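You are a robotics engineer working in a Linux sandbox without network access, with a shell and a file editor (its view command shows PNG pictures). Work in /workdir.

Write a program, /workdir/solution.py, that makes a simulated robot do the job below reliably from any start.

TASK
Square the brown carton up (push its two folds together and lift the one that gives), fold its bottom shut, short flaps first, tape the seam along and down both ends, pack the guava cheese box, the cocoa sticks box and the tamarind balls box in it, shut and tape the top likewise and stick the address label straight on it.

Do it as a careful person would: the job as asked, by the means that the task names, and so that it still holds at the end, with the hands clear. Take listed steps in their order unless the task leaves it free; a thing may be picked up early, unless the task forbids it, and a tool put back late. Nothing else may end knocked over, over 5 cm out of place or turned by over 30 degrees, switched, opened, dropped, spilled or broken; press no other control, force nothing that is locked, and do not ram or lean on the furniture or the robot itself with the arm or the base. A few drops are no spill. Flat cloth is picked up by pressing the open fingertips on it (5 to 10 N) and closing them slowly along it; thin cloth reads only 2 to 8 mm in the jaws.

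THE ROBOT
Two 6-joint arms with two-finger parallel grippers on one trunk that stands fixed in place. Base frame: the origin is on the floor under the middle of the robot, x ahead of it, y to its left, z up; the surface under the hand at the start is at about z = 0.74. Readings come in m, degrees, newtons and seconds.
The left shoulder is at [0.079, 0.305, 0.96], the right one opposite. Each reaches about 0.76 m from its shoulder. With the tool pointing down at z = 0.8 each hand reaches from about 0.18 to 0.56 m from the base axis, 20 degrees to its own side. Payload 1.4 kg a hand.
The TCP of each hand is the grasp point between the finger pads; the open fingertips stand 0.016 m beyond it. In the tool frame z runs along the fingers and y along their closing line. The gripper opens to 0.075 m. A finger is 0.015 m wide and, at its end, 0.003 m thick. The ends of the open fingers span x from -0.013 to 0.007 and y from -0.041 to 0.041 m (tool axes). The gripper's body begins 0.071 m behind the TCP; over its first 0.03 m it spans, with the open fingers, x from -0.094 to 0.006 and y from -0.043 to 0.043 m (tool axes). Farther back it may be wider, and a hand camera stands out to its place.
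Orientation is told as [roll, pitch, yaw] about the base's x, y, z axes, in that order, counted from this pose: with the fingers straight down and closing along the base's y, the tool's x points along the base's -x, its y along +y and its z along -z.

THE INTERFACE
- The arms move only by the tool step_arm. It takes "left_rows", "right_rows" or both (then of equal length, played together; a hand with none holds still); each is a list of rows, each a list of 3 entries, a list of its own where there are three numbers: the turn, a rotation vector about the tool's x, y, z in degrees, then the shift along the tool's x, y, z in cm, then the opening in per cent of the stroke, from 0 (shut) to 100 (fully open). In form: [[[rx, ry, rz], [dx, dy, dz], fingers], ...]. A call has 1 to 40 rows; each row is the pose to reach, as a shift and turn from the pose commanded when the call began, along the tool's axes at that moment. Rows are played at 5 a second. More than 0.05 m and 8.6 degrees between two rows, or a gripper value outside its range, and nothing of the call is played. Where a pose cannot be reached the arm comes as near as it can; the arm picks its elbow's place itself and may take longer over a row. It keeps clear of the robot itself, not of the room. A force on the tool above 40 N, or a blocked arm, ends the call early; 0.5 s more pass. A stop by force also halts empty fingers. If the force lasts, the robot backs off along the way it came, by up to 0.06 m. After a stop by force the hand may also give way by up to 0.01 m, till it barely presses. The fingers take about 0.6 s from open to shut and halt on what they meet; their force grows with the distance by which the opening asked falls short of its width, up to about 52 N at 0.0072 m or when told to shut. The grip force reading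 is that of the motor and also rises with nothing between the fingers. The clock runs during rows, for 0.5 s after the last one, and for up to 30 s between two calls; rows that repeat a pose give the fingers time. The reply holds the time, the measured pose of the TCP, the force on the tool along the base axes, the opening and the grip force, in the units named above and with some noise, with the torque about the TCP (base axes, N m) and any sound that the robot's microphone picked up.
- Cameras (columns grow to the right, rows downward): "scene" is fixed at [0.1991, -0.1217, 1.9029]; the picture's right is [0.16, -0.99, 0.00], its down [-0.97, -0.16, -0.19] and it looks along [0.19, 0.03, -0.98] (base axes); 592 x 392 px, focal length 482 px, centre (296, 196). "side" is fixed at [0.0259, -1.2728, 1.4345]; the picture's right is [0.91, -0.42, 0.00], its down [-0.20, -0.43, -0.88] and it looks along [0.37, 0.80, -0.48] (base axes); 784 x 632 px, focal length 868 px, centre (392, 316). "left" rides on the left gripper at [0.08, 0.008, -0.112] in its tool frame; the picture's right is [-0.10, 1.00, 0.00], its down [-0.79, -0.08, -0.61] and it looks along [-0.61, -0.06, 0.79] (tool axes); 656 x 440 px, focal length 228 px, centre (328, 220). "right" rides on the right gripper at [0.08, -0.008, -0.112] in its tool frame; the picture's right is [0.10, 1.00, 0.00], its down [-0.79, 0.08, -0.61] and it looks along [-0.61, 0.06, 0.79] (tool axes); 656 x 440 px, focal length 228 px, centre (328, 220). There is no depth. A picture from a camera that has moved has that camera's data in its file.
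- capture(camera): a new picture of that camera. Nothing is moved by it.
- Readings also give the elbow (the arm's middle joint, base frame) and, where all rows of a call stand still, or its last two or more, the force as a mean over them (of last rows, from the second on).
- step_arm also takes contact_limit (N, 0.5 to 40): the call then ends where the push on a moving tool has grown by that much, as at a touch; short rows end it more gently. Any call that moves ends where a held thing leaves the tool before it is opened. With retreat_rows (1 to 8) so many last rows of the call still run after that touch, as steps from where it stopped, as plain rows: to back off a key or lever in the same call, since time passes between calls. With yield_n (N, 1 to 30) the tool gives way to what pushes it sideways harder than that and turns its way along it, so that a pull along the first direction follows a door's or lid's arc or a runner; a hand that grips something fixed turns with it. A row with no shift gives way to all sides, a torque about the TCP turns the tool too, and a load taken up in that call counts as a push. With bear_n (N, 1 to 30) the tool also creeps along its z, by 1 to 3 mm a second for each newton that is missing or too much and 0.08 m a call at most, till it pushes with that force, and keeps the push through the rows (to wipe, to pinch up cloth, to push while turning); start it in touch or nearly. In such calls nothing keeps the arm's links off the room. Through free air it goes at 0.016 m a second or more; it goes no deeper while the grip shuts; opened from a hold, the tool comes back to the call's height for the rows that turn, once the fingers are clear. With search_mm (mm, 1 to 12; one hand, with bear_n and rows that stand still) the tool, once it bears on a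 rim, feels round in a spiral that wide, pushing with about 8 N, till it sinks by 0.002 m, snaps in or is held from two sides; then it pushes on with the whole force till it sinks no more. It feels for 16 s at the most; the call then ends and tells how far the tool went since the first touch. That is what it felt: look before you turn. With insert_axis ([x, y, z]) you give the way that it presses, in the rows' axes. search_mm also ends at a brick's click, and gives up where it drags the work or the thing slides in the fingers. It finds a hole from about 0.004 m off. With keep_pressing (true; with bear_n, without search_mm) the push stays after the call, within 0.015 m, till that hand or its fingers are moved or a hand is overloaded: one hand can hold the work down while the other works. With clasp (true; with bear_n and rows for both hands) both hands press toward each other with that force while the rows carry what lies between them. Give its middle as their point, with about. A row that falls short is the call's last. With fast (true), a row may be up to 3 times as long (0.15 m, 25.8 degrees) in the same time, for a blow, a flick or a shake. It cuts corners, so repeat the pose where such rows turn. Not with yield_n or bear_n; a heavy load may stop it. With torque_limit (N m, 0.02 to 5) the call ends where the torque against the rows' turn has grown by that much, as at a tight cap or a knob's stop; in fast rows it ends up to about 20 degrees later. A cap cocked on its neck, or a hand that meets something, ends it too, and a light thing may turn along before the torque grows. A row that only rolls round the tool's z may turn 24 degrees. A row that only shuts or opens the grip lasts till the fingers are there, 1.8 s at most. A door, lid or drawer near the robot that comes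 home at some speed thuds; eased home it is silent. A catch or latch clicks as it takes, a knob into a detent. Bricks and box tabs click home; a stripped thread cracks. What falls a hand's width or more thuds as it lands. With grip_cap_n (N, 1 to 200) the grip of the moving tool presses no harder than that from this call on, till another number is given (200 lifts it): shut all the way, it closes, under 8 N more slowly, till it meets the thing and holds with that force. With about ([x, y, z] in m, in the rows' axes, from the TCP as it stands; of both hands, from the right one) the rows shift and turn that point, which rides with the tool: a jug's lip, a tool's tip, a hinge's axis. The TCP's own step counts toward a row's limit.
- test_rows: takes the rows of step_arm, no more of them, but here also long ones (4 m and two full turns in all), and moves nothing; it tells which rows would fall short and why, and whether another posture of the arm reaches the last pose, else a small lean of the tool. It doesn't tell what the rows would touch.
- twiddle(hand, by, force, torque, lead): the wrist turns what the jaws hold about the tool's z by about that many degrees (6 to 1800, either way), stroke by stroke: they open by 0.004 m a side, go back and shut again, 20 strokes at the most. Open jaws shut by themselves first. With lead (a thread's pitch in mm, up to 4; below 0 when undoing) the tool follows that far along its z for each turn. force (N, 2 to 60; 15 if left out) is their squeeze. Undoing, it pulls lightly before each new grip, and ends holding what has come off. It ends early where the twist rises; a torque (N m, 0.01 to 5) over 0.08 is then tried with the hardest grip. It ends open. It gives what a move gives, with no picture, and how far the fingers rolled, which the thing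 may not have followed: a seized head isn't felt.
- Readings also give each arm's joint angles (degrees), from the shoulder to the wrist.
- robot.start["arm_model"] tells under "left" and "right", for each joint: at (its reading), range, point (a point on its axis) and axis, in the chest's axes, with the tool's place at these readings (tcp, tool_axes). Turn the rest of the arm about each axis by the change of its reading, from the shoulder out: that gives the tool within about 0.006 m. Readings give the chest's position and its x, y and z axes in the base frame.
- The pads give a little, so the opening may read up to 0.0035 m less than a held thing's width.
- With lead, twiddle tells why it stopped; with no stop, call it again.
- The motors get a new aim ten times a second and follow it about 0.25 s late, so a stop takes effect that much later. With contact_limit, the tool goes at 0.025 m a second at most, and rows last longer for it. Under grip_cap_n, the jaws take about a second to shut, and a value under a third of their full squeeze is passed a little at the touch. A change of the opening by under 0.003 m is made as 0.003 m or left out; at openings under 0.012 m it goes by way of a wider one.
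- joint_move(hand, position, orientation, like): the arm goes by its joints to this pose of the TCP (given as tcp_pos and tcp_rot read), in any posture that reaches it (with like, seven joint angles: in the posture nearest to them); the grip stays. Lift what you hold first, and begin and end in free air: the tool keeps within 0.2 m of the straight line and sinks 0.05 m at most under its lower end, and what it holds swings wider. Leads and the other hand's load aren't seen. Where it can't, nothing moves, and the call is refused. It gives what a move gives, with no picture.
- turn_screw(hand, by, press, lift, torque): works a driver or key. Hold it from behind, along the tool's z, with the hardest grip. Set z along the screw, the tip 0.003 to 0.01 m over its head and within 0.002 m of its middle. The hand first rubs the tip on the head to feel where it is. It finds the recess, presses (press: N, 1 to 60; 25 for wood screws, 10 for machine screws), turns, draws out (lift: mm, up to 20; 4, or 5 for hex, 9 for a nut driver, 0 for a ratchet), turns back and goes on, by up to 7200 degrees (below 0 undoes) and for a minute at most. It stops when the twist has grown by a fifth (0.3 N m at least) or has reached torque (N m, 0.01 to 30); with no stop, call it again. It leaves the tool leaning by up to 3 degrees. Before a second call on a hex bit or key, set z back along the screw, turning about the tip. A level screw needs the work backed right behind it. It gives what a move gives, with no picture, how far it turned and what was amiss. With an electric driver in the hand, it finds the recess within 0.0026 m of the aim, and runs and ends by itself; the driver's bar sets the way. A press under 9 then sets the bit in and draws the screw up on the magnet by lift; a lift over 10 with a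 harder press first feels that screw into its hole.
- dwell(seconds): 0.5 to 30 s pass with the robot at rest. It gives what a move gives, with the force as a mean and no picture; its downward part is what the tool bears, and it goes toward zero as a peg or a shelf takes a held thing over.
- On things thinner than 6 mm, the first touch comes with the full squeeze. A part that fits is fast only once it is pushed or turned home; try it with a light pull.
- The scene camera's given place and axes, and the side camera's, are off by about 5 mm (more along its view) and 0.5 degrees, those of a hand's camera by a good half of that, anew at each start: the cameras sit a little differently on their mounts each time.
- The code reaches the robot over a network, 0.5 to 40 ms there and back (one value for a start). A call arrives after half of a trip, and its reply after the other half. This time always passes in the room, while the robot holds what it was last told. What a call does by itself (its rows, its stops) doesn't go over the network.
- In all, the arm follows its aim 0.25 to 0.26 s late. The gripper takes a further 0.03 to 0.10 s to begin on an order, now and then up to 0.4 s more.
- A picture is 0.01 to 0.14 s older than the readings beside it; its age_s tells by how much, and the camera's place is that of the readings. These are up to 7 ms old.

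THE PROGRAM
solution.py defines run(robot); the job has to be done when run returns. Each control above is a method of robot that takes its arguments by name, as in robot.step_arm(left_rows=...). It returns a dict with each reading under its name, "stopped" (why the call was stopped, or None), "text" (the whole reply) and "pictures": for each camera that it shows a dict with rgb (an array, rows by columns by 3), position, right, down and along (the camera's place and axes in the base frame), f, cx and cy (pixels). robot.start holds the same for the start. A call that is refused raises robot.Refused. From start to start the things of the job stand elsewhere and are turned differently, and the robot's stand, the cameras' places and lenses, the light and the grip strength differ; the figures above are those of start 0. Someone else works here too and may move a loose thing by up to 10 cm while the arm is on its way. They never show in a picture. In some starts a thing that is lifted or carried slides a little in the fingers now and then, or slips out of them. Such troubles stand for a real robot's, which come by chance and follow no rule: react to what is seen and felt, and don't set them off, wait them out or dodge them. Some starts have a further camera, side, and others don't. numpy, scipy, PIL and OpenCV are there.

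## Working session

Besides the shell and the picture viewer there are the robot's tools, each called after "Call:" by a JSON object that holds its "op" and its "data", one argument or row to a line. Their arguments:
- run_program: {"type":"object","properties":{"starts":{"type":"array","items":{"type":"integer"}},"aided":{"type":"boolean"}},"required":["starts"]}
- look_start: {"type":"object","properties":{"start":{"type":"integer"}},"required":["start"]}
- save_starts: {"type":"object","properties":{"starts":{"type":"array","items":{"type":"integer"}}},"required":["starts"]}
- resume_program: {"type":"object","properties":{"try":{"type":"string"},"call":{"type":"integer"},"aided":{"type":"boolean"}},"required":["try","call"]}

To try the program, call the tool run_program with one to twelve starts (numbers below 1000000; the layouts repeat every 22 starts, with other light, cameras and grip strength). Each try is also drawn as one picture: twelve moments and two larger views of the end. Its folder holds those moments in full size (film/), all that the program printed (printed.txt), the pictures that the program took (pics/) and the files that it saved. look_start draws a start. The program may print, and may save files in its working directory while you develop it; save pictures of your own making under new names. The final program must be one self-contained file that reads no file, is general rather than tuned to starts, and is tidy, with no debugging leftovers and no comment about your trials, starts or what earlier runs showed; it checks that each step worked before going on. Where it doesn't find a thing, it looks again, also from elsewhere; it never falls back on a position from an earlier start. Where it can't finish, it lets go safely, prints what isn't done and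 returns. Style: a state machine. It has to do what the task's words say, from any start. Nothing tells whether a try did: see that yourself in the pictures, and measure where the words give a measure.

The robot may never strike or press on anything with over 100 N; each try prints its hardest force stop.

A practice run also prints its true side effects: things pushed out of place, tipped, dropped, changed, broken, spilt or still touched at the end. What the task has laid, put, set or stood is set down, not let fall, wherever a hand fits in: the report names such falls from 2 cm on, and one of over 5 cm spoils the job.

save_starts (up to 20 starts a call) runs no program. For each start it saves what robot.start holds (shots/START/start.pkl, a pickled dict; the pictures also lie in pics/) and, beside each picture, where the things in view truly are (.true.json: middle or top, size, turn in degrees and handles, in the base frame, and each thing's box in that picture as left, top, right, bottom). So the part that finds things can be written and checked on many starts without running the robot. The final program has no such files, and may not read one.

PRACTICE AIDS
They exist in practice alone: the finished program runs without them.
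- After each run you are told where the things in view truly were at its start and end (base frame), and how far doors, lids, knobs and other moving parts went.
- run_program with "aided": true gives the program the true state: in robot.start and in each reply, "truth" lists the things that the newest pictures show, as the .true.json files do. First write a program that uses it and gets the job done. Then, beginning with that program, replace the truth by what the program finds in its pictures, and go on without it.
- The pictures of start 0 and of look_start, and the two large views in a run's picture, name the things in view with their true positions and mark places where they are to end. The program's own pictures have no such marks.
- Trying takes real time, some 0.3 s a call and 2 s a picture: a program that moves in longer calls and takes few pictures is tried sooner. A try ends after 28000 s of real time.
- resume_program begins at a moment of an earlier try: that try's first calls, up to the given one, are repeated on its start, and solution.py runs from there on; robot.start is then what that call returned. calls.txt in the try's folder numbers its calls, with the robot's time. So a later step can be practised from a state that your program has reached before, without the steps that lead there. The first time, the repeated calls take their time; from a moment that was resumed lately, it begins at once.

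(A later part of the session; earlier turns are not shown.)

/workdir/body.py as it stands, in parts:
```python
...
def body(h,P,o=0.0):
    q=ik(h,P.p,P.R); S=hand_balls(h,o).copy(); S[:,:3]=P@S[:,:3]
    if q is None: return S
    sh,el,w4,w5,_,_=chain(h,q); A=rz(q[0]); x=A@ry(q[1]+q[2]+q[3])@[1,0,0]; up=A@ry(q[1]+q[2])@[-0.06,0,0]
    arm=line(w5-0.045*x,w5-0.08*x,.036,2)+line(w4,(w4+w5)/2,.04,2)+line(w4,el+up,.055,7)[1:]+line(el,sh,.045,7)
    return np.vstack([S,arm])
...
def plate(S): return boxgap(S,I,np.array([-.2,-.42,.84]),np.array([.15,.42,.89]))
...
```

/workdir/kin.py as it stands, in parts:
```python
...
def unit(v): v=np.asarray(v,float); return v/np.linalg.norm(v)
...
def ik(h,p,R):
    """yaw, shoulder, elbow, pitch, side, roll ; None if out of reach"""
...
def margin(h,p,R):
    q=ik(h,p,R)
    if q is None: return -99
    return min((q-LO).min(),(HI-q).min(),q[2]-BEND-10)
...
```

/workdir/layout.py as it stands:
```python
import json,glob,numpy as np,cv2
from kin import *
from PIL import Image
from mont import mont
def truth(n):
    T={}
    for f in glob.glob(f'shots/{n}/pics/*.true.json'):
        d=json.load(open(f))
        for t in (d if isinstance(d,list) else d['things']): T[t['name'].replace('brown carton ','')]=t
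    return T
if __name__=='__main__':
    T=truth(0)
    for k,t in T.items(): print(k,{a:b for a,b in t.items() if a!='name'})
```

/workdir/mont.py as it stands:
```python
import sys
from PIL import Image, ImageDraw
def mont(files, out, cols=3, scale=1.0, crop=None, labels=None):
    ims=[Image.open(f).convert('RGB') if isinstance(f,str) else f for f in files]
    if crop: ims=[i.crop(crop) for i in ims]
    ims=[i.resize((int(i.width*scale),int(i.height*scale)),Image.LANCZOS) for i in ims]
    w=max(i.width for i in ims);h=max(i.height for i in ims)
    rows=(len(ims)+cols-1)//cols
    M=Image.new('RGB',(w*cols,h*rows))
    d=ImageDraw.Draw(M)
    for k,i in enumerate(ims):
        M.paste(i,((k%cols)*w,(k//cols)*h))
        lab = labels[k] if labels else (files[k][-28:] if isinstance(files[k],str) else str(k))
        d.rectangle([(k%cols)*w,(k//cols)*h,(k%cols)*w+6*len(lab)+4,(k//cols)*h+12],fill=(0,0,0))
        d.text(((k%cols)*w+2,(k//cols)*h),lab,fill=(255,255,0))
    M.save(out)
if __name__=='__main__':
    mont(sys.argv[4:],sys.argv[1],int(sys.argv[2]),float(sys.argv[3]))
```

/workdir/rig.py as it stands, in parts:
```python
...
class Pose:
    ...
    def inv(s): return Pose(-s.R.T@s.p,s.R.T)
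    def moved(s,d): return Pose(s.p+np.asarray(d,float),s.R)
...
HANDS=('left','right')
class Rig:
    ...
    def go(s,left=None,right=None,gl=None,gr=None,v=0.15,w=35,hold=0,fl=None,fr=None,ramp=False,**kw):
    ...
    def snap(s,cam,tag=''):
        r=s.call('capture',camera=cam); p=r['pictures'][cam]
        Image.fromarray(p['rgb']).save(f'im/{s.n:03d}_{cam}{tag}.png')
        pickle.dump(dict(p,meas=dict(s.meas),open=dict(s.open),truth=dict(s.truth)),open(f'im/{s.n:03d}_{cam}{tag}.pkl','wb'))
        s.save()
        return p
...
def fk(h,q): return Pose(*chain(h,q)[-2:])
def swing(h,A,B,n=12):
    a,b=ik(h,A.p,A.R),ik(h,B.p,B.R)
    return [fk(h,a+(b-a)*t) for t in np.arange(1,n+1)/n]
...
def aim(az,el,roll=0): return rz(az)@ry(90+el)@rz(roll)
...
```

View /workdir/start0/pics/000_side.png

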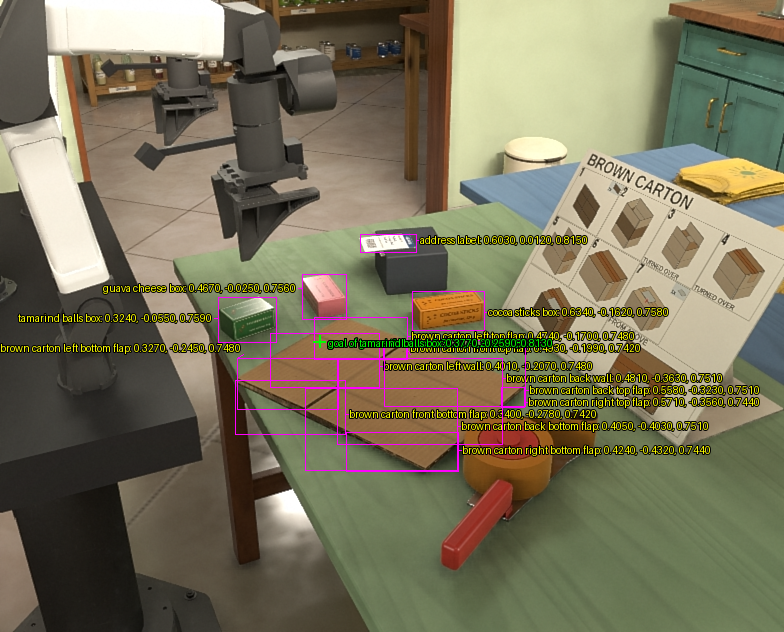

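```bash
cd /workdir; cat tmp/ov.py; python3 tmp/ov.py; python3 layout.py | cut -c1-420
```

```text
import sys; sys.path.insert(0,'/workdir')
from vis import *
ims=[]
for n in range(22):
    st=pickle.load(open(f'shots/{n}/start.pkl','rb')); c=st['pictures']['scene']
    c={k:np.array(v) for k,v in c.items()}
    im=np.array(rect(c,[0,0,0.745],[0,-1,0],[1,0,0],(-0.5,0.8),(0.08,0.95),0.0035,0))
    uv=lambda x,y:(int((0.5-y)/0.0035),int((0.95-x)/0.0035))
    for x in(0.3,0.5,0.7):
        for y in(0.2,0,-0.2,-0.4): cv2.circle(im,uv(x,y),2,(0,0,255) if y else (255,0,0),-1)
    cv2.putText(im,str(n),(3,20),0,0.7,(255,255,0),2)
    ims.append(im); print(n,c['position'].round(2),c['rgb'].shape[:2],round(float(c['f'])),'|',np.round(st['pictures']['side']['position'],1),st['pictures']['left']['rgb'].shape[:2],round(st['pictures']['left']['f']))
ims+= [ims[0]*0]*3
Image.fromarray(np.vstack([np.hstack(ims[i:i+5]) for i in range(0,25,5)])).save('tmp/a.png')
0 [ 0.2  -0.12  1.9 ] (392, 592) 482 | [ 0.  -1.3  1.4] (440, 656) 228
1 [0.15 0.46 2.15] (392, 592) 538 | [ 0.2 -1.3  1.2] (440, 656) 228
2 [0.11 0.14 1.76] (392, 592) 502 | [-0.1  1.1  1.4] (440, 656) 228
3 [ 0.62 -0.04  1.85] (392, 592) 347 | [ 0.2 -1.1  1.4] (440, 656) 228
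4 [0.19 0.29 1.82] (392, 592) 452 | [ 0.4 -0.9  1.1] (440, 656) 228
5 [0.18 0.16 1.79] (392, 592) 341 | [-0.2 -1.1  1.2] (440, 656) 228
6 [0.1  0.18 1.77] (392, 592) 521 | [-0.1 -1.2  1.2] (440, 656) 228
7 [ 0.12 -0.    1.72] (392, 592) 476 | [ 0.1 -1.   1.2] (440, 656) 228
8 [0.56 0.26 1.8 ] (392, 592) 353 | [ 0.5 -0.7  1.2] (440, 656) 228
9 [ 0.24 -0.35  1.73] (392, 592) 429 | [ 0.2 -0.8  1.2] (440, 656) 228
10 [0.36 0.13 1.83] (392, 592) 462 | [-0.2 -1.   1.3] (440, 656) 228
11 [0.12 0.16 1.86] (392, 592) 415 | [ 0.2 -1.   1.1] (440, 656) 228
12 [0.51 0.14 2.2 ] (392, 592) 538 | [ 0.2 -0.8  1.2] (440, 656) 228
13 [0.05 0.12 1.68] (392, 592) 499 | [0.1 0.7 1.2] (440, 656) 228
14 [0.41 0.   1.92] (392, 592) 462 | [-0.  -1.   1.2] (440, 656) 228
15 [ 0.55 -0.1   1.87] (392, 592) 272 | [-0.1 -0.7  1.2] (440, 656) 228
16 [0.25 0.   1.73] (392, 592) 426 | [ 0.1 -0.8  1.1] (440, 656) 228
17 [0.19 0.04 1.81] (392, 592) 432 | [ 0.1 -1.1  1.4] (440, 656) 228
18 [0.22 0.2  1.82] (392, 592) 496 | [ 0.1 -0.9  1.3] (440, 656) 228
19 [0.13 0.02 1.82] (392, 592) 493 | [ 0.1 -0.9  1.3] (440, 656) 228
20 [0.21 0.22 1.8 ] (392, 592) 485 | [-0.  -0.7  1.3] (440, 656) 228
21 [0.17 0.08 1.82] (392, 592) 498 | [-0.  -0.9  1.1] (440, 656) 228
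brown carton {'centre': [0.417, -0.239, 0.742], 'size': [0.21, 0.101, 0.004], 'yaw': -63.0, 'tilt': 0, 'foot_top_z': [0.74, 0.743], 'box': [0, 202, 43, 229]}
guava cheese box {'centre': [0.467, -0.025, 0.756], 'size': [0.095, 0.048, 0.032], 'yaw': -93.0, 'tilt': 0, 'foot_top_z': [0.74, 0.772], 'box': [66, 233, 148, 267]}
inside {'top': [0.377, -0.259, 0.813], 'size': [0.198, 0.128], 'yaw': -63.0}
cocoa sticks box {'centre': [0.634, -0.162, 0.758], 'size': [0.11, 0.044, 0.036], 'yaw': -8.0, 'tilt': 0, 'foot_top_z': [0.74, 0.776], 'box': [67, 289, 122, 332]}
tamarind balls box {'centre': [0.324, -0.055, 0.759], 'size': [0.075, 0.05, 0.038], 'yaw': 12.0, 'tilt': 0, 'foot_top_z': [0.74, 0.778], 'box': [0, 145, 71, 212]}
address label {'centre': [0.603, 0.012, 0.815], 'size': [0.06, 0.09, 0.0], 'yaw': -104.0, 'tilt': 0, 'foot_top_z': [0.814, 0.816], 'box': [126, 307, 174, 336]}
left bottom flap {'centre': [0.327, -0.245, 0.748], 'handles': [[0.314, -0.278, 0.749]], 'moves': 'turns', 'axis': [0.46, -0.89, 0.03], 'pivot': [0.359, -0.229, 0.748], 'now': 0.0, 'shut_open': [90.0, 0.0]}
front bottom flap {'centre': [0.34, -0.278, 0.742], 'handles': [[0.3, -0.261, 0.742]], 'moves': 'turns', 'axis': [-0.46, 0.89, 0.0], 'pivot': [0.372, -0.262, 0.742], 'now': 0.0, 'shut_open': [90.0, 0.0]}
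left wall {'centre': [0.401, -0.207, 0.748], 'moves': 'turns', 'axis': [-0.89, -0.46, 0.0], 'pivot': [0.433, -0.27, 0.749], 'now': 2.0, 'shut_open': [90.0, 0.0], 'box': [0, 205, 38, 262]}
back bottom flap {'centre': [0.405, -0.403, 0.751], 'handles': [[0.396, -0.445, 0.751]], 'moves': 'turns', 'axis': [0.46, -0.89, 0.0], 'pivot': [0.436, -0.386, 0.751], 'now': 0.0, 'shut_open': [90.0, 0.0]}
right bottom flap {'centre': [0.424, -0.432, 0.744], 'handles': [[0.39, -0.425, 0.743]], 'moves': 'turns', 'axis': [-0.46, 0.89, -0.03], 'pivot': [0.456, -0.416, 0.744], 'now': -0.0, 'shut_open': [90.0, 0.0]}
back wall {'centre': [0.481, -0.363, 0.751], 'moves': 'turns', 'axis': [-0.89, -0.46, 0.0], 'pivot': [0.53, -0.456, 0.749], 'now': 178.0, 'shut_open': [90.0, 0.0]}
left top flap {'centre': [0.474, -0.17, 0.748], 'handles': [[0.498, -0.157, 0.748]], 'moves': 'turns', 'axis': [-0.46, 0.89, -0.03], 'pivot': [0.442, -0.186, 0.748], 'now': 0.0, 'shut_open': [90.0, 0.0], 'box': [2, 228, 75, 283]}
front top flap {'centre': [0.493, -0.199, 0.742], 'handles': [[0.518, -0.186, 0.742]], 'moves': 'turns', 'axis': [0.46, -0.89, 0.0], 'pivot': [0.462, -0.215, 0.742], 'now': 0.0, 'shut_open': [90.0, 0.0], 'box': [41, 227, 77, 286]}
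back top flap {'centre': [0.558, -0.323, 0.751], 'handles': [[0.582, -0.311, 0.751]], 'moves': 'turns', 'axis': [-0.46, 0.89, 0.0], 'pivot': [0.526, -0.34, 0.751], 'now': 0.0, 'shut_open': [90.0, 0.0], 'box': [0, 263, 48, 318]}
right top flap {'centre': [0.571, -0.356, 0.744], 'handles': [[0.595, -0.343, 0.744]], 'moves': 'turns', 'axis': [0.46, -0.89, 0.03], 'pivot': [0.539, -0.372, 0.744], 'now': -0.0, 'shut_open': [90.0, 0.0]}
```

View /workdir/tmp/a.png

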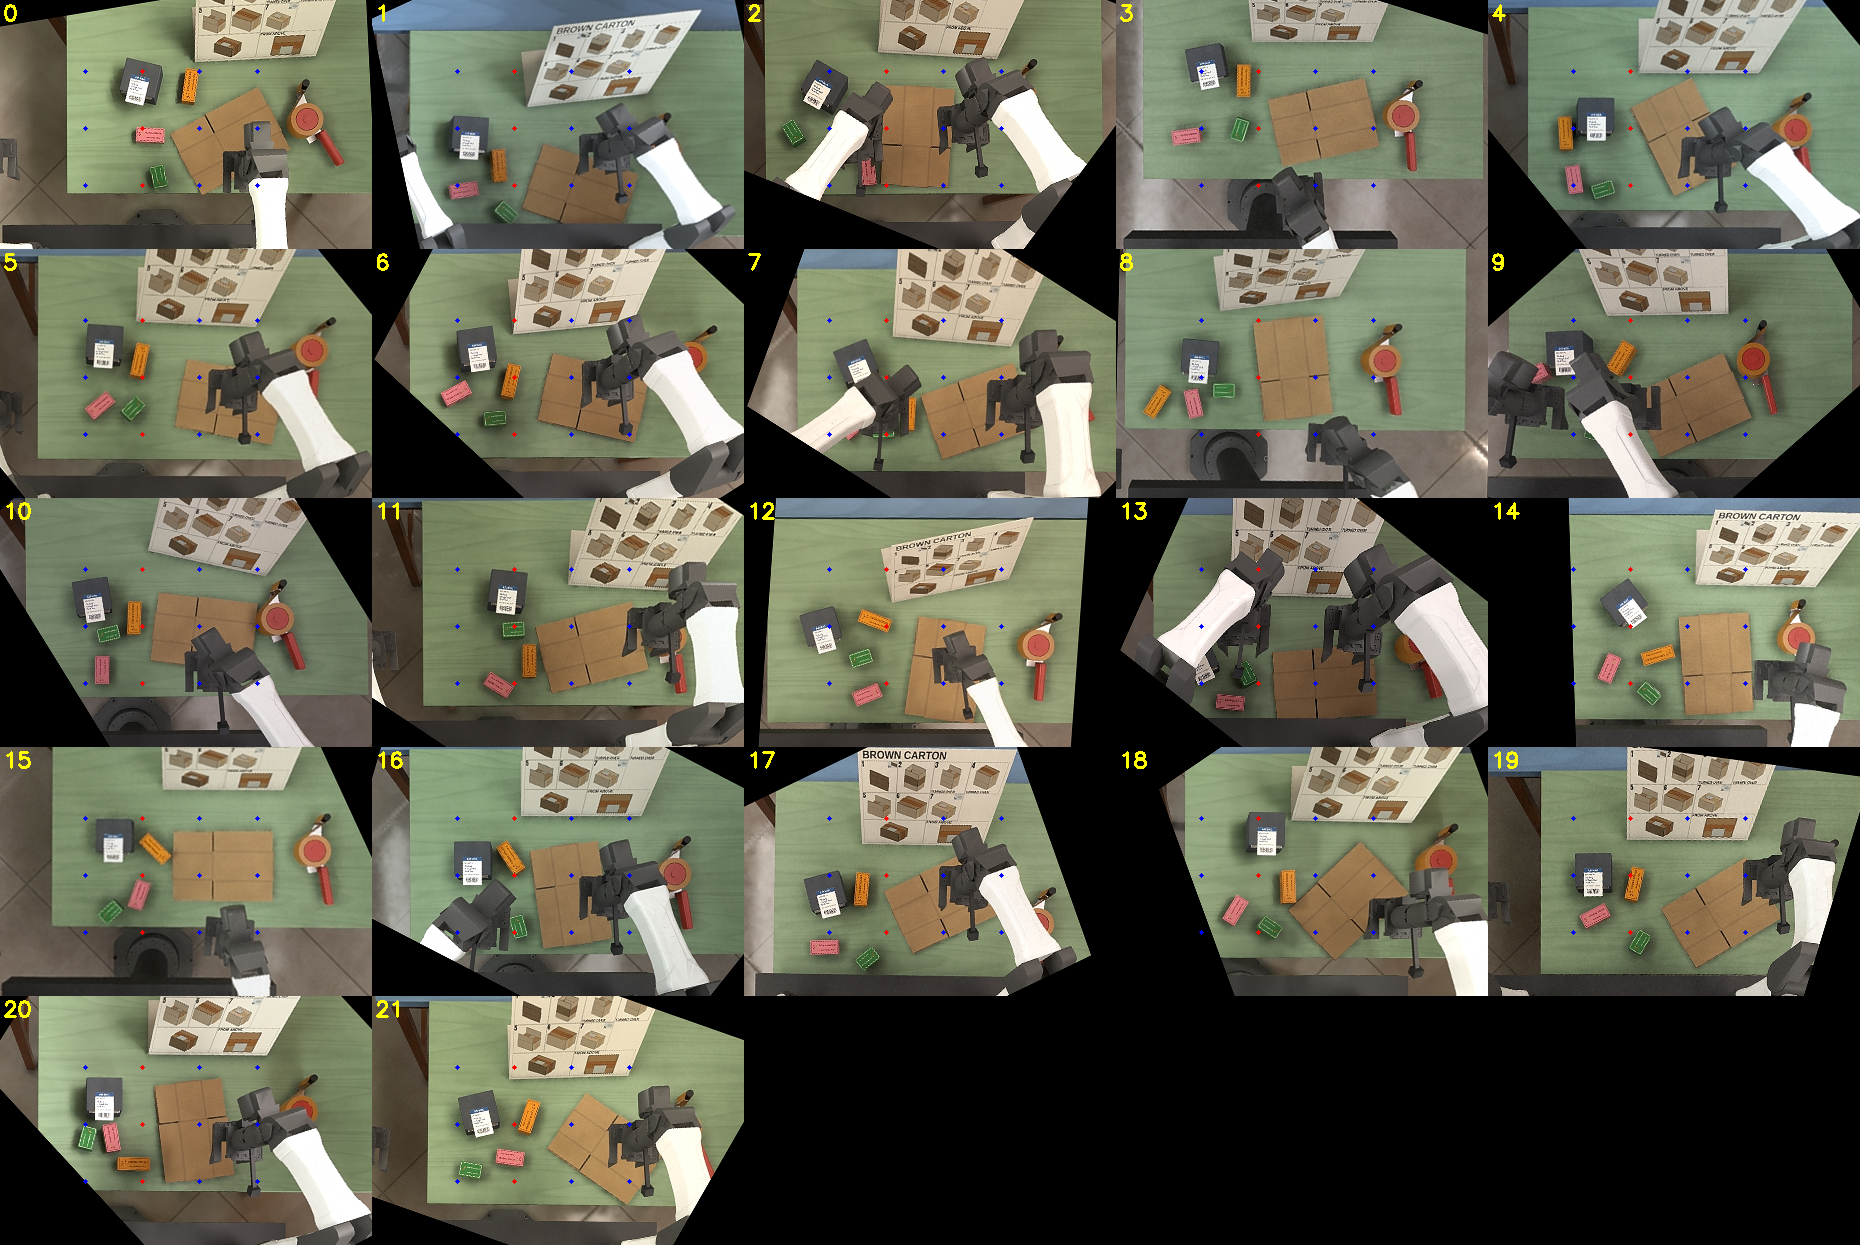

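```bash
cd /workdir; cat tmp/c1.py tmp/c2.py; ls runs/043_start2 runs/043_start2/im | head -60; cat runs/043_start2/log.txt | head -20 | cut -c1-200; python3 -c "
import pickle,cv2,scipy,numpy;print(cv2.__version__,scipy.__version__,numpy.__version__)
st=pickle.load(open('shots/2/start.pkl','rb'))
print([k for k in st]); print(st['arm_model']['left']); print({k:v for k,v in st['pictures']['left'].items() if k!='rgb'})"
```

```text
import sys; sys.path.insert(0,'/workdir')
from body import *
d=pickle.load(open('runs/042_start2/st/104.pkl','rb'))
m=d['meas']; print(m)
A=body('left',m['left'],0);B=body('right',m['right'],0)
D=np.linalg.norm(A[:,None,:3]-B[None,:,:3],axis=2)-A[:,None,3]-B[None,:,3]
i,j=np.unravel_index(D.argmin(),D.shape); print(D.min(),i,j,A[i],B[j],len(A))
import sys,re,collections; sys.path.insert(0,'/workdir')
from body import *
res=pickle.load(open('runs/044_start2/calib.pkl','rb'))
C=collections.Counter(re.sub(r'[\d.]+','N',t)[:100] for _,w,t in res)
for k,v in C.most_common(4): print(v,k)
names=['fing']*10+['base']*3+['fing']*10+['base']*3+['motor']*3+['cam']+['stalk']*4+['m5']*2+['w4']*2+['fore']*6+['upper']*7
by=collections.defaultdict(list)
for P,W,t in res:
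    m=re.search(r'\(row (\d+): the arm would meet the other',t)
    i=int(m[1])-1 if m else len(W)-1
    if 'reach'!=t[-5:] and not m or i<5: continue
    A=body('left',W[i],0);B=body('right',P,0)
    D=np.linalg.norm(A[:,None,:3]-B[None,:,:3],axis=2)-A[:,None,3]-B[None,:,3]
    a,b=np.unravel_index(D.argmin(),D.shape)
    by[tuple(sorted((names[a],names[b])))].append(str(round(D.min()*1000))+('' if m else '*'))
for k,v in sorted(by.items()): print(k,' '.join(sorted(v,key=lambda s:int(s.strip('*')))))
runs/043_start2:
calib.pkl
calls.txt
film
film.png
im
pics
printed.txt
solution.py
st

runs/043_start2/im:
4.12.0 1.16.1 2.3.5
['stopped', 'text', 'time', 'left_tcp_pos', 'left_tcp_rot', 'left_contact_force', 'left_torque', 'left_opening', 'left_grasp_force', 'left_joint angles', 'left_elbow', 'right_tcp_pos', 'right_tcp_rot', 'right_contact_force', 'right_torque', 'right_opening', 'right_grasp_force', 'right_joint angles', 'right_elbow', 'chest position', 'chest axes', 'pictures', 'arm_model']
{'at': [32.72, 18.76, 0.0, 88.16, 72.92, 90.27, 32.38], 'range': [[-148.0, 173.0], [-88.0, 118.0], [0.0, 0.0], [2.0, 175.0], [-88.0, 88.0], [2.0, 178.0], [-118.0, 118.0]], 'point': [[0.06, 0.3, -0.0409], [0.0768, 0.2892, 0.0], [0.0768, 0.2892, 0.0], [0.1482, 0.2433, 0.25], [0.3601, 0.1072, 0.2361], [0.3936, 0.0857, 0.1622], [0.3605, 0.1072, 0.1268]], 'axis': [[0.0, 0.0, -1.0], [0.5405, 0.8413, 0.0], [0.0, 0.0, 0.0], [0.5405, 0.8413, 0.0], [0.5405, 0.8413, 0.0], [0.8413, -0.5405, 0.0028], [-0.0049, -0.0025, 1.0]], 'slides': [False, False, False, False, False, False, False], 'tcp': [0.3171, 0.1077, -0.0044], 'tool_axes': [[-1.0, 0.006, -0.0049], [0.006, 1.0, 0.0025], [0.0049, 0.0025, -1.0]]}
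{'position': array([0.2363, 0.1155, 1.0666]), 'right': array([0.1039, 0.9946, 0.0041]), 'down': array([ 0.7832, -0.0843,  0.6161]), 'along': array([ 0.6131, -0.0609, -0.7877]), 'f': 228.2, 'cx': 328.0, 'cy': 220.0, 'age_s': 0.106}cat: runs/043_start2/log.txt: No such file or directory
```

```bash
cd /workdir; python3 mont.py tmp/a.png 3 1.0 shots/2/pics/*right.png shots/10/pics/*right.png shots/16/pics/*left.png shots/7/pics/*right.png shots/13/pics/*left.png shots/21/pics/*right.png; cat shots/2/pics/*right.true.json | head -c 900
```

```text
{"time_s": 0.0, "things": [{"name": "brown carton", "centre": [0.399, -0.11, 0.742], "size": [0.21, 0.101, 0.004], "yaw": -3.0, "tilt": 0, "foot_top_z": [0.74, 0.743], "box": [321, 52, 428, 166]}, {"name": "guava cheese box", "centre": [0.344, 0.06, 0.756], "size": [0.095, 0.048, 0.032], "yaw": 5.0, "tilt": 0, "foot_top_z": [0.74, 0.772], "box": [457, 90, 543, 172]}, {"name": "brown carton inside", "top": [0.397, -0.154, 0.813], "size": [0.198, 0.128], "yaw": -3.0}, {"name": "cocoa sticks box", "centre": [0.426, 0.144, 0.758], "size": [0.11, 0.044, 0.036], "yaw": -18.0, "tilt": 0, "foot_top_z": [0.74, 0.776], "box": [470, 155, 564, 229]}, {"name": "tamarind balls box", "centre": [0.479, 0.315, 0.759], "size": [0.075, 0.05, 0.038], "yaw": 31.0, "tilt": 0, "foot_top_z": [0.74, 0.778], "box": [550, 206, 611, 255]}, {"name": "address label", "centre": [0.589, 0.226, 0.815], "size": [0.06, 0.
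```

View /workdir/tmp/a.png

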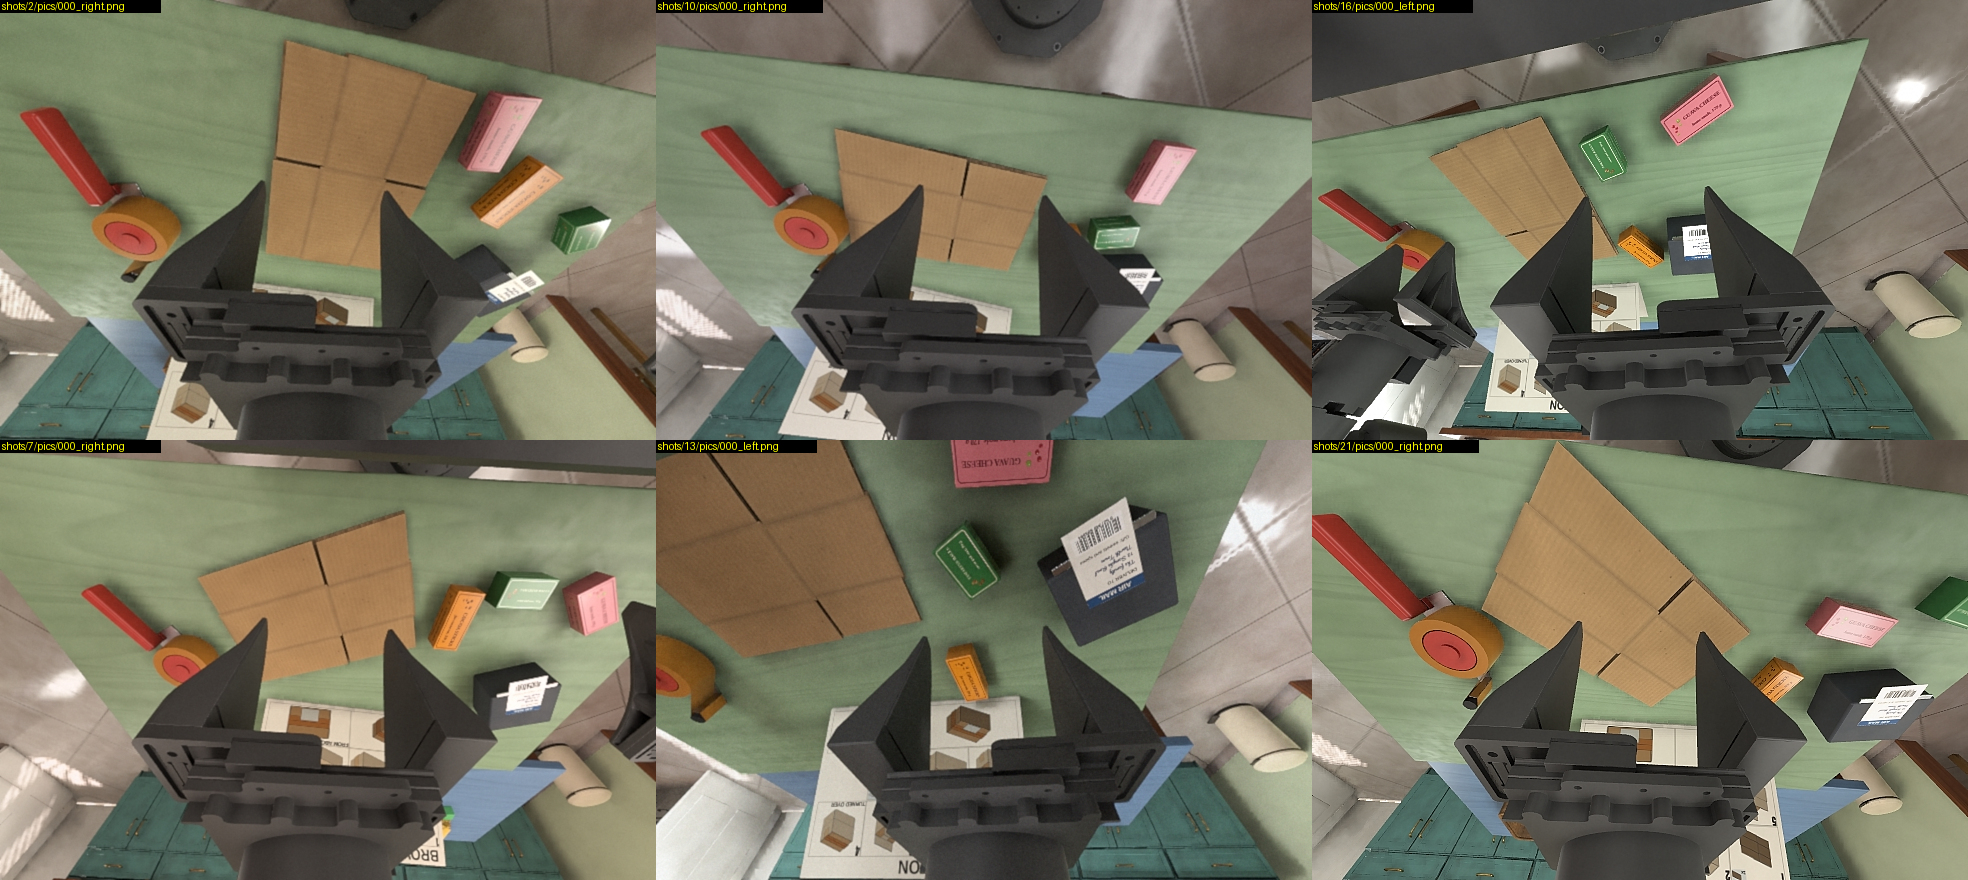

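```bash
cd /workdir; cat > exp.py <<'E'
from rig import *
from body import *
def views(h,n,seed,c):
    rng=np.random.default_rng(seed); out=[]
    while len(out)<n:
        s=1 if h=='left' else -1
        R=aim(rng.uniform(-100,30)*s,rng.uniform(5,95),rng.uniform(-110,110))
        p=np.array([rng.uniform(0.3,0.6),rng.uniform(-0.25,0.15) if h=='left' else rng.uniform(-0.45,0.0),rng.uniform(0.86,1.0)])
        P=Pose(p,R); cam=P@[0.08,0,-0.112]; d=R.T@unit(c-cam)
        if margin(h,p,R)<5 or not(-0.45<d[0]<-0.05) or abs(d[1])>0.45 or d[2]<0: continue
        B=body(h,P,0.075)
        if (B[:,2]-B[:,3])[:-7].min()<0.84 or (B[:,0]+B[:,3]).max()>0.72 or plate(B[:-7])<0.03: continue
        out.append(P)
    Q=[ik(h,P.p,P.R) for P in out]; order=[0]
    while len(order)<n: order.append(min((i for i in range(n) if i not in order),key=lambda i:np.abs(Q[i]-Q[order[-1]]).max()))
    return [out[i] for i in order]
def run(robot):
    g=Rig(robot); c=np.array(g.truth['brown carton']['centre'])+[0,0.08,0]
    park={h:fk(h,np.array([s*35,0,80,40,0,0.])) for h,s in zip(HANDS,(1,-1))}
    g.go(**{h:swing(h,g.cmd[h],park[h]) for h in HANDS}); g.snap('scene'); g.snap('side')
    for h in HANDS:
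        for P in views(h,20,1,c):
            W=swing(h,g.cmd[h],P); W=[w.moved([0,0,max(0,0.86-w.p[2])]) for w in W]
            g.go(**{h:W},v=0.2,w=40); g.snap(h)
        g.go(**{h:swing(h,g.cmd[h],park[h])})
E
python3 -O dry.py 15; python3 -O dry.py 3; python3 -O dry.py 5
```

```text
dry ok
dry ok
dry ok
```

Call:
{"op": "run_program", "data": {
  "starts": [15,3,5],
  "aided": true
}}

```text
start 15: the program ran to its end; ended at 91 s after 85 calls; force stops 0; side effects: none; picture: runs/059_start15/film.png
truly, at the start (base frame, m): brown carton middle [0.535, -0.21, 0.742], turned -90.0 degrees; guava cheese box middle [0.435, 0.009, 0.756], turned -19.0 degrees; brown carton inside top [0.49, -0.21, 0.813], turned -90.0 degrees; cocoa sticks box middle [0.593, -0.045, 0.758], turned 45.0 degrees; tamarind balls box middle [0.376, 0.107, 0.759], turned -47.0 degrees; address label middle [0.593, 0.09, 0.815], turned -90.0 degrees; brown carton front bottom flap middle [0.449, -0.21, 0.742], turned to 0.0 degrees (shut 90.0, open 0.0); brown carton left bottom flap middle [0.452, -0.175, 0.748], turned to 0.0 degrees (shut 90.0, open 0.0); brown carton back bottom flap middle [0.449, -0.35, 0.751], turned to 0.0 degrees (shut 90.0, open 0.0); brown carton right bottom flap middle [0.452, -0.385, 0.744], turned to -0.0 degrees (shut 90.0, open 0.0); brown carton left wall middle [0.535, -0.175, 0.748], turned to 2.0 degrees (shut 90.0, open 0.0); brown carton back wall middle [0.535, -0.35, 0.751], turned to 178.0 degrees (shut 90.0, open 0.0); brown carton right wall middle [0.535, -0.385, 0.744], turned to 2.0 degrees (shut 90.0, open 0.0); brown carton left top flap middle [0.617, -0.175, 0.748], turned to 0.0 degrees (shut 90.0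, open 0.0); brown carton front top flap middle [0.621, -0.21, 0.742], turned to 0.0 degrees (shut 90.0, open 0.0); brown carton back top flap middle [0.621, -0.35, 0.751], turned to 0.0 degrees (shut 90.0, open 0.0)
truly, at the end (base frame, m): guava cheese box middle [0.435, 0.009, 0.756], turned -19.0 degrees; brown carton inside top [0.49, -0.21, 0.813], turned -90.0 degrees; cocoa sticks box middle [0.593, -0.045, 0.758], turned 45.0 degrees; tamarind balls box middle [0.376, 0.107, 0.759], turned -47.0 degrees; address label middle [0.593, 0.09, 0.815], turned -90.0 degrees; red tape gun middle [0.554, -0.596, 0.769], turned 10.0 degrees; brown carton right bottom flap middle [0.452, -0.385, 0.744], turned to -0.0 degrees (shut 90.0, open 0.0)
truly, parts that move: brown carton front bottom flap turns from 90 (shut) to 0 (open) degrees: 0 at the start, 0 to 0 on the way, 0 at the end; brown carton left bottom flap turns from 90 (shut) to 0 (open) degrees: 0 at the start, 0 to 0 on the way, 0 at the end; brown carton back bottom flap turns from 90 (shut) to 0 (open) degrees: 0 at the start, 0 to 0 on the way, 0 at the end; brown carton right bottom flap turns from 90 (shut) to 0 (open) degrees: -0 at the start, -0 to -0 on the way, -0 at the end; brown carton left wall turns from 90 (shut) to 0 (open) degrees: 2 at the start, 2 to 2 on the way, 2 at the end; brown carton back wall turns from 90 (shut) to 0 (open) degrees: 178 at the start, 178 to 178 on the way, 178 at the end; brown carton right wall turns from 90 (shut) to 0 (open) degrees: 2 at the start, 2 to 2 on the way, 2 at the end; brown carton left top flap turns from 90 (shut) to 0 (open) degrees: 0 at the start, 0 to 0 on the way, 0 at the end

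start 3: the program ran to its end; ended at 90 s after 85 calls; force stops 0; side effects: none; picture: runs/059_start3/film.png
truly, at the start (base frame, m): brown carton middle [0.505, -0.149, 0.742], turned -78.0 degrees; guava cheese box middle [0.475, 0.258, 0.756], turned -82.0 degrees; brown carton inside top [0.461, -0.158, 0.813], turned -78.0 degrees; cocoa sticks box middle [0.666, 0.059, 0.758], turned -1.0 degrees; tamarind balls box middle [0.498, 0.073, 0.759], turned -19.0 degrees; address label middle [0.684, 0.173, 0.815], turned -79.0 degrees; brown carton left bottom flap middle [0.417, -0.132, 0.748], turned to 0.0 degrees (shut 90.0, open 0.0); brown carton front bottom flap middle [0.421, -0.167, 0.742], turned to 0.0 degrees (shut 90.0, open 0.0); brown carton left wall middle [0.498, -0.114, 0.748], turned to 2.0 degrees (shut 90.0, open 0.0); brown carton back bottom flap middle [0.451, -0.304, 0.751], turned to 0.0 degrees (shut 90.0, open 0.0); brown carton left top flap middle [0.578, -0.097, 0.748], turned to 0.0 degrees (shut 90.0, open 0.0); brown carton right bottom flap middle [0.462, -0.337, 0.744], turned to -0.0 degrees (shut 90.0, open 0.0); brown carton back wall middle [0.535, -0.285, 0.751], turned to 178.0 degrees (shut 90.0, open 0.0); brown carton front top flap middle [0.589, -0.13, 0.742], turned to 0.0 degrees (shut 90.0, open 0.0); brown carton back top flap middle [0.619, -0.267, 0.751], turned to 0.0 degrees (shut 90.0, open 0.0); brown carton right top flap middle [0.623, -0.302, 0.744], turned to -0.0 degrees (shut 90.0, open 0.0)
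truly, at the end (base frame, m): brown carton middle [0.505, -0.149, 0.742], turned -78.0 degrees; guava cheese box middle [0.475, 0.258, 0.756], turned -82.0 degrees; brown carton inside top [0.461, -0.158, 0.813], turned -78.0 degrees; cocoa sticks box middle [0.666, 0.059, 0.758], turned -1.0 degrees; tamarind balls box middle [0.498, 0.073, 0.759], turned -19.0 degrees; address label middle [0.684, 0.173, 0.815], turned -79.0 degrees; red tape gun middle [0.51, -0.489, 0.769], turned 4.0 degrees
truly, parts that move: brown carton left bottom flap turns from 90 (shut) to 0 (open) degrees: 0 at the start, 0 to 0 on the way, 0 at the end; brown carton front bottom flap turns from 90 (shut) to 0 (open) degrees: 0 at the start, 0 to 0 on the way, 0 at the end; brown carton left wall turns from 90 (shut) to 0 (open) degrees: 2 at the start, 2 to 2 on the way, 2 at the end; brown carton back bottom flap turns from 90 (shut) to 0 (open) degrees: 0 at the start, 0 to 0 on the way, 0 at the end; brown carton left top flap turns from 90 (shut) to 0 (open) degrees: 0 at the start, 0 to 0 on the way, 0 at the end; brown carton right bottom flap turns from 90 (shut) to 0 (open) degrees: -0 at the start, -0 to -0 on the way, -0 at the end; brown carton back wall turns from 90 (shut) to 0 (open) degrees: 178 at the start, 178 to 178 on the way, 178 at the end; brown carton front top flap turns from 90 (shut) to 0 (open) degrees: 0 at the start, 0 to 0 on the way, 0 at the end

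start 5: the program ran to its end; ended at 90 s after 85 calls; force stops 0; side effects: none; picture: runs/059_start5/film.png
truly, at the start (base frame, m): brown carton middle [0.435, -0.235, 0.742], turned -100.0 degrees; guava cheese box middle [0.403, 0.15, 0.756], turned -50.0 degrees; brown carton inside top [0.391, -0.227, 0.813], turned -100.0 degrees; cocoa sticks box middle [0.559, 0.014, 0.758], turned 168.0 degrees; tamarind balls box middle [0.393, 0.037, 0.759], turned 136.0 degrees; address label middle [0.562, 0.139, 0.815], turned -94.0 degrees; brown carton left bottom flap middle [0.361, -0.185, 0.748], turned to 0.0 degrees (shut 90.0, open 0.0); brown carton front bottom flap middle [0.35, -0.219, 0.742], turned to 0.0 degrees (shut 90.0, open 0.0); brown carton left wall middle [0.442, -0.2, 0.748], turned to 2.0 degrees (shut 90.0, open 0.0); brown carton back bottom flap middle [0.325, -0.357, 0.751], turned to 0.0 degrees (shut 90.0, open 0.0); brown carton left top flap middle [0.523, -0.215, 0.748], turned to 0.0 degrees (shut 90.0, open 0.0); brown carton back wall middle [0.41, -0.372, 0.751], turned to 178.0 degrees (shut 90.0, open 0.0); brown carton front top flap middle [0.52, -0.25, 0.742], turned to 0.0 degrees (shut 90.0, open 0.0); brown carton right bottom flap middle [0.322, -0.392, 0.744], turned to -0.0 degrees (shut 90.0, open 0.0); brown carton right wall middle [0.404, -0.407, 0.744], turned to 2.0 degrees (shut 90.0, open 0.0); brown carton back top flap middle [0.495, -0.388, 0.751], turned to 0.0 degrees (shut 90.0, open 0.0)
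truly, at the end (base frame, m): guava cheese box middle [0.403, 0.15, 0.756], turned -50.0 degrees; brown carton inside top [0.391, -0.227, 0.813], turned -100.0 degrees; cocoa sticks box middle [0.559, 0.014, 0.758], turned 168.0 degrees; tamarind balls box middle [0.393, 0.037, 0.759], turned 136.0 degrees; address label middle [0.562, 0.139, 0.815], turned -94.0 degrees; red tape gun middle [0.547, -0.568, 0.769], turned -4.0 degrees; brown carton right wall middle [0.404, -0.407, 0.744], turned to 2.0 degrees (shut 90.0, open 0.0); brown carton right top flap middle [0.485, -0.422, 0.744], turned to -0.0 degrees (shut 90.0, open 0.0); brown carton back wall middle [0.41, -0.372, 0.751], turned to 178.0 degrees (shut 90.0, open 0.0); brown carton back top flap middle [0.495, -0.388, 0.751], turned to 0.0 degrees (shut 90.0, open 0.0)
truly, parts that move: brown carton left bottom flap turns from 90 (shut) to 0 (open) degrees: 0 at the start, 0 to 0 on the way, 0 at the end; brown carton front bottom flap turns from 90 (shut) to 0 (open) degrees: 0 at the start, 0 to 0 on the way, 0 at the end; brown carton left wall turns from 90 (shut) to 0 (open) degrees: 2 at the start, 2 to 2 on the way, 2 at the end; brown carton back bottom flap turns from 90 (shut) to 0 (open) degrees: 0 at the start, 0 to 0 on the way, 0 at the end; brown carton left top flap turns from 90 (shut) to 0 (open) degrees: 0 at the start, 0 to 0 on the way, 0 at the end; brown carton back wall turns from 90 (shut) to 0 (open) degrees: 178 at the start, 178 to 178 on the way, 178 at the end; brown carton front top flap turns from 90 (shut) to 0 (open) degrees: 0 at the start, 0 to 0 on the way, 0 at the end; brown carton right bottom flap turns from 90 (shut) to 0 (open) degrees: -0 at the start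, -0 to -0 on the way, -0 at the end
```

```bash
cd /workdir; cat > tmp/k1.py <<'E'
import sys,glob; sys.path.insert(0,'/workdir')
from vis import *
from scipy.optimize import least_squares
import itertools
C8=np.array(list(itertools.product((-.5,.5),repeat=3)))
def corners(t): return np.array(t['centre'])+(C8*t['size'])@rz(t['yaw']).T
def data(run):
    D=[]
    for f in sorted(glob.glob(f'runs/{run}/im/*.pkl')):
        c=pickle.load(open(f,'rb')); h=f.split('_')[-1][:-4]; H,W=c['rgb'].shape[:2]
        obs=[(corners(t),np.array(t['box'],float)) for k,t in c['truth'].items() if 'box' in t and 'size' in t and not t.get('old') and 'gun' not in k and 'centre' in t and min(t['box'][:2])>0 and t['box'][2]<W-1 and t['box'][3]<H-1]
        D.append((h,c,obs))
    return D
def campose(c): return Pose(c['position'],Rot.from_matrix(np.column_stack([c['right'],c['down'],c['along']])).as_matrix())
def res(C,c,obs):
    r=[]
    for P,b in obs:
        q=C.inv()@P; uv=q[:,:2]/q[:,2:]*c['f']+[c['cx'],c['cy']]; r+=list(np.r_[uv.min(0),uv.max(0)]-b)
    return np.array(r)
def delta(x): return Pose(x[:3],Rot.from_rotvec(x[3:]).as_matrix())
if __name__=='__main__':
  for run in sys.argv[1:]:
    for h,c,obs in data(run):
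        if len(obs)<3: continue
        C=campose(c); s=least_squares(lambda x:res(C@delta(x),c,obs),np.zeros(6)); T=C@delta(s.x)
        if h in HANDS:
            m=c['meas'][h]; tr=T@C.inv()@m
            print(h[0],len(obs),round(np.sqrt(np.mean(s.fun**2)),2),ik(h,m.p,m.R).round().astype(int),'dq',(ik(h,tr.p,tr.R)-ik(h,m.p,m.R)).round(1),'dp',((tr.p-m.p)*1000).round().astype(int))
        else: print(h,np.abs(res(C,c,obs)).mean(),np.sqrt(np.mean(s.fun**2)))
E
python3 tmp/k1.py 059_start15
```

```text
(no output)
```

```bash
cd /workdir; ls runs/059_start15/pics | head -5; python3 -c "
import pickle,glob
c=pickle.load(open(sorted(glob.glob('runs/059_start15/im/*left.pkl'))[0],'rb'))
print(c['truth']['brown carton'])"; python3 mont.py tmp/a.png 5 0.55 $(ls runs/059_start15/im/*left.png | head -10)
```

```text
000_left.json
000_left.png
000_right.json
000_right.png
000_scene.json
{'name': 'brown carton', 'centre': [0.535, -0.21, 0.742], 'size': [0.21, 0.101, 0.004], 'yaw': -90.0, 'tilt': 0, 'foot_top_z': [0.74, 0.743]}
```

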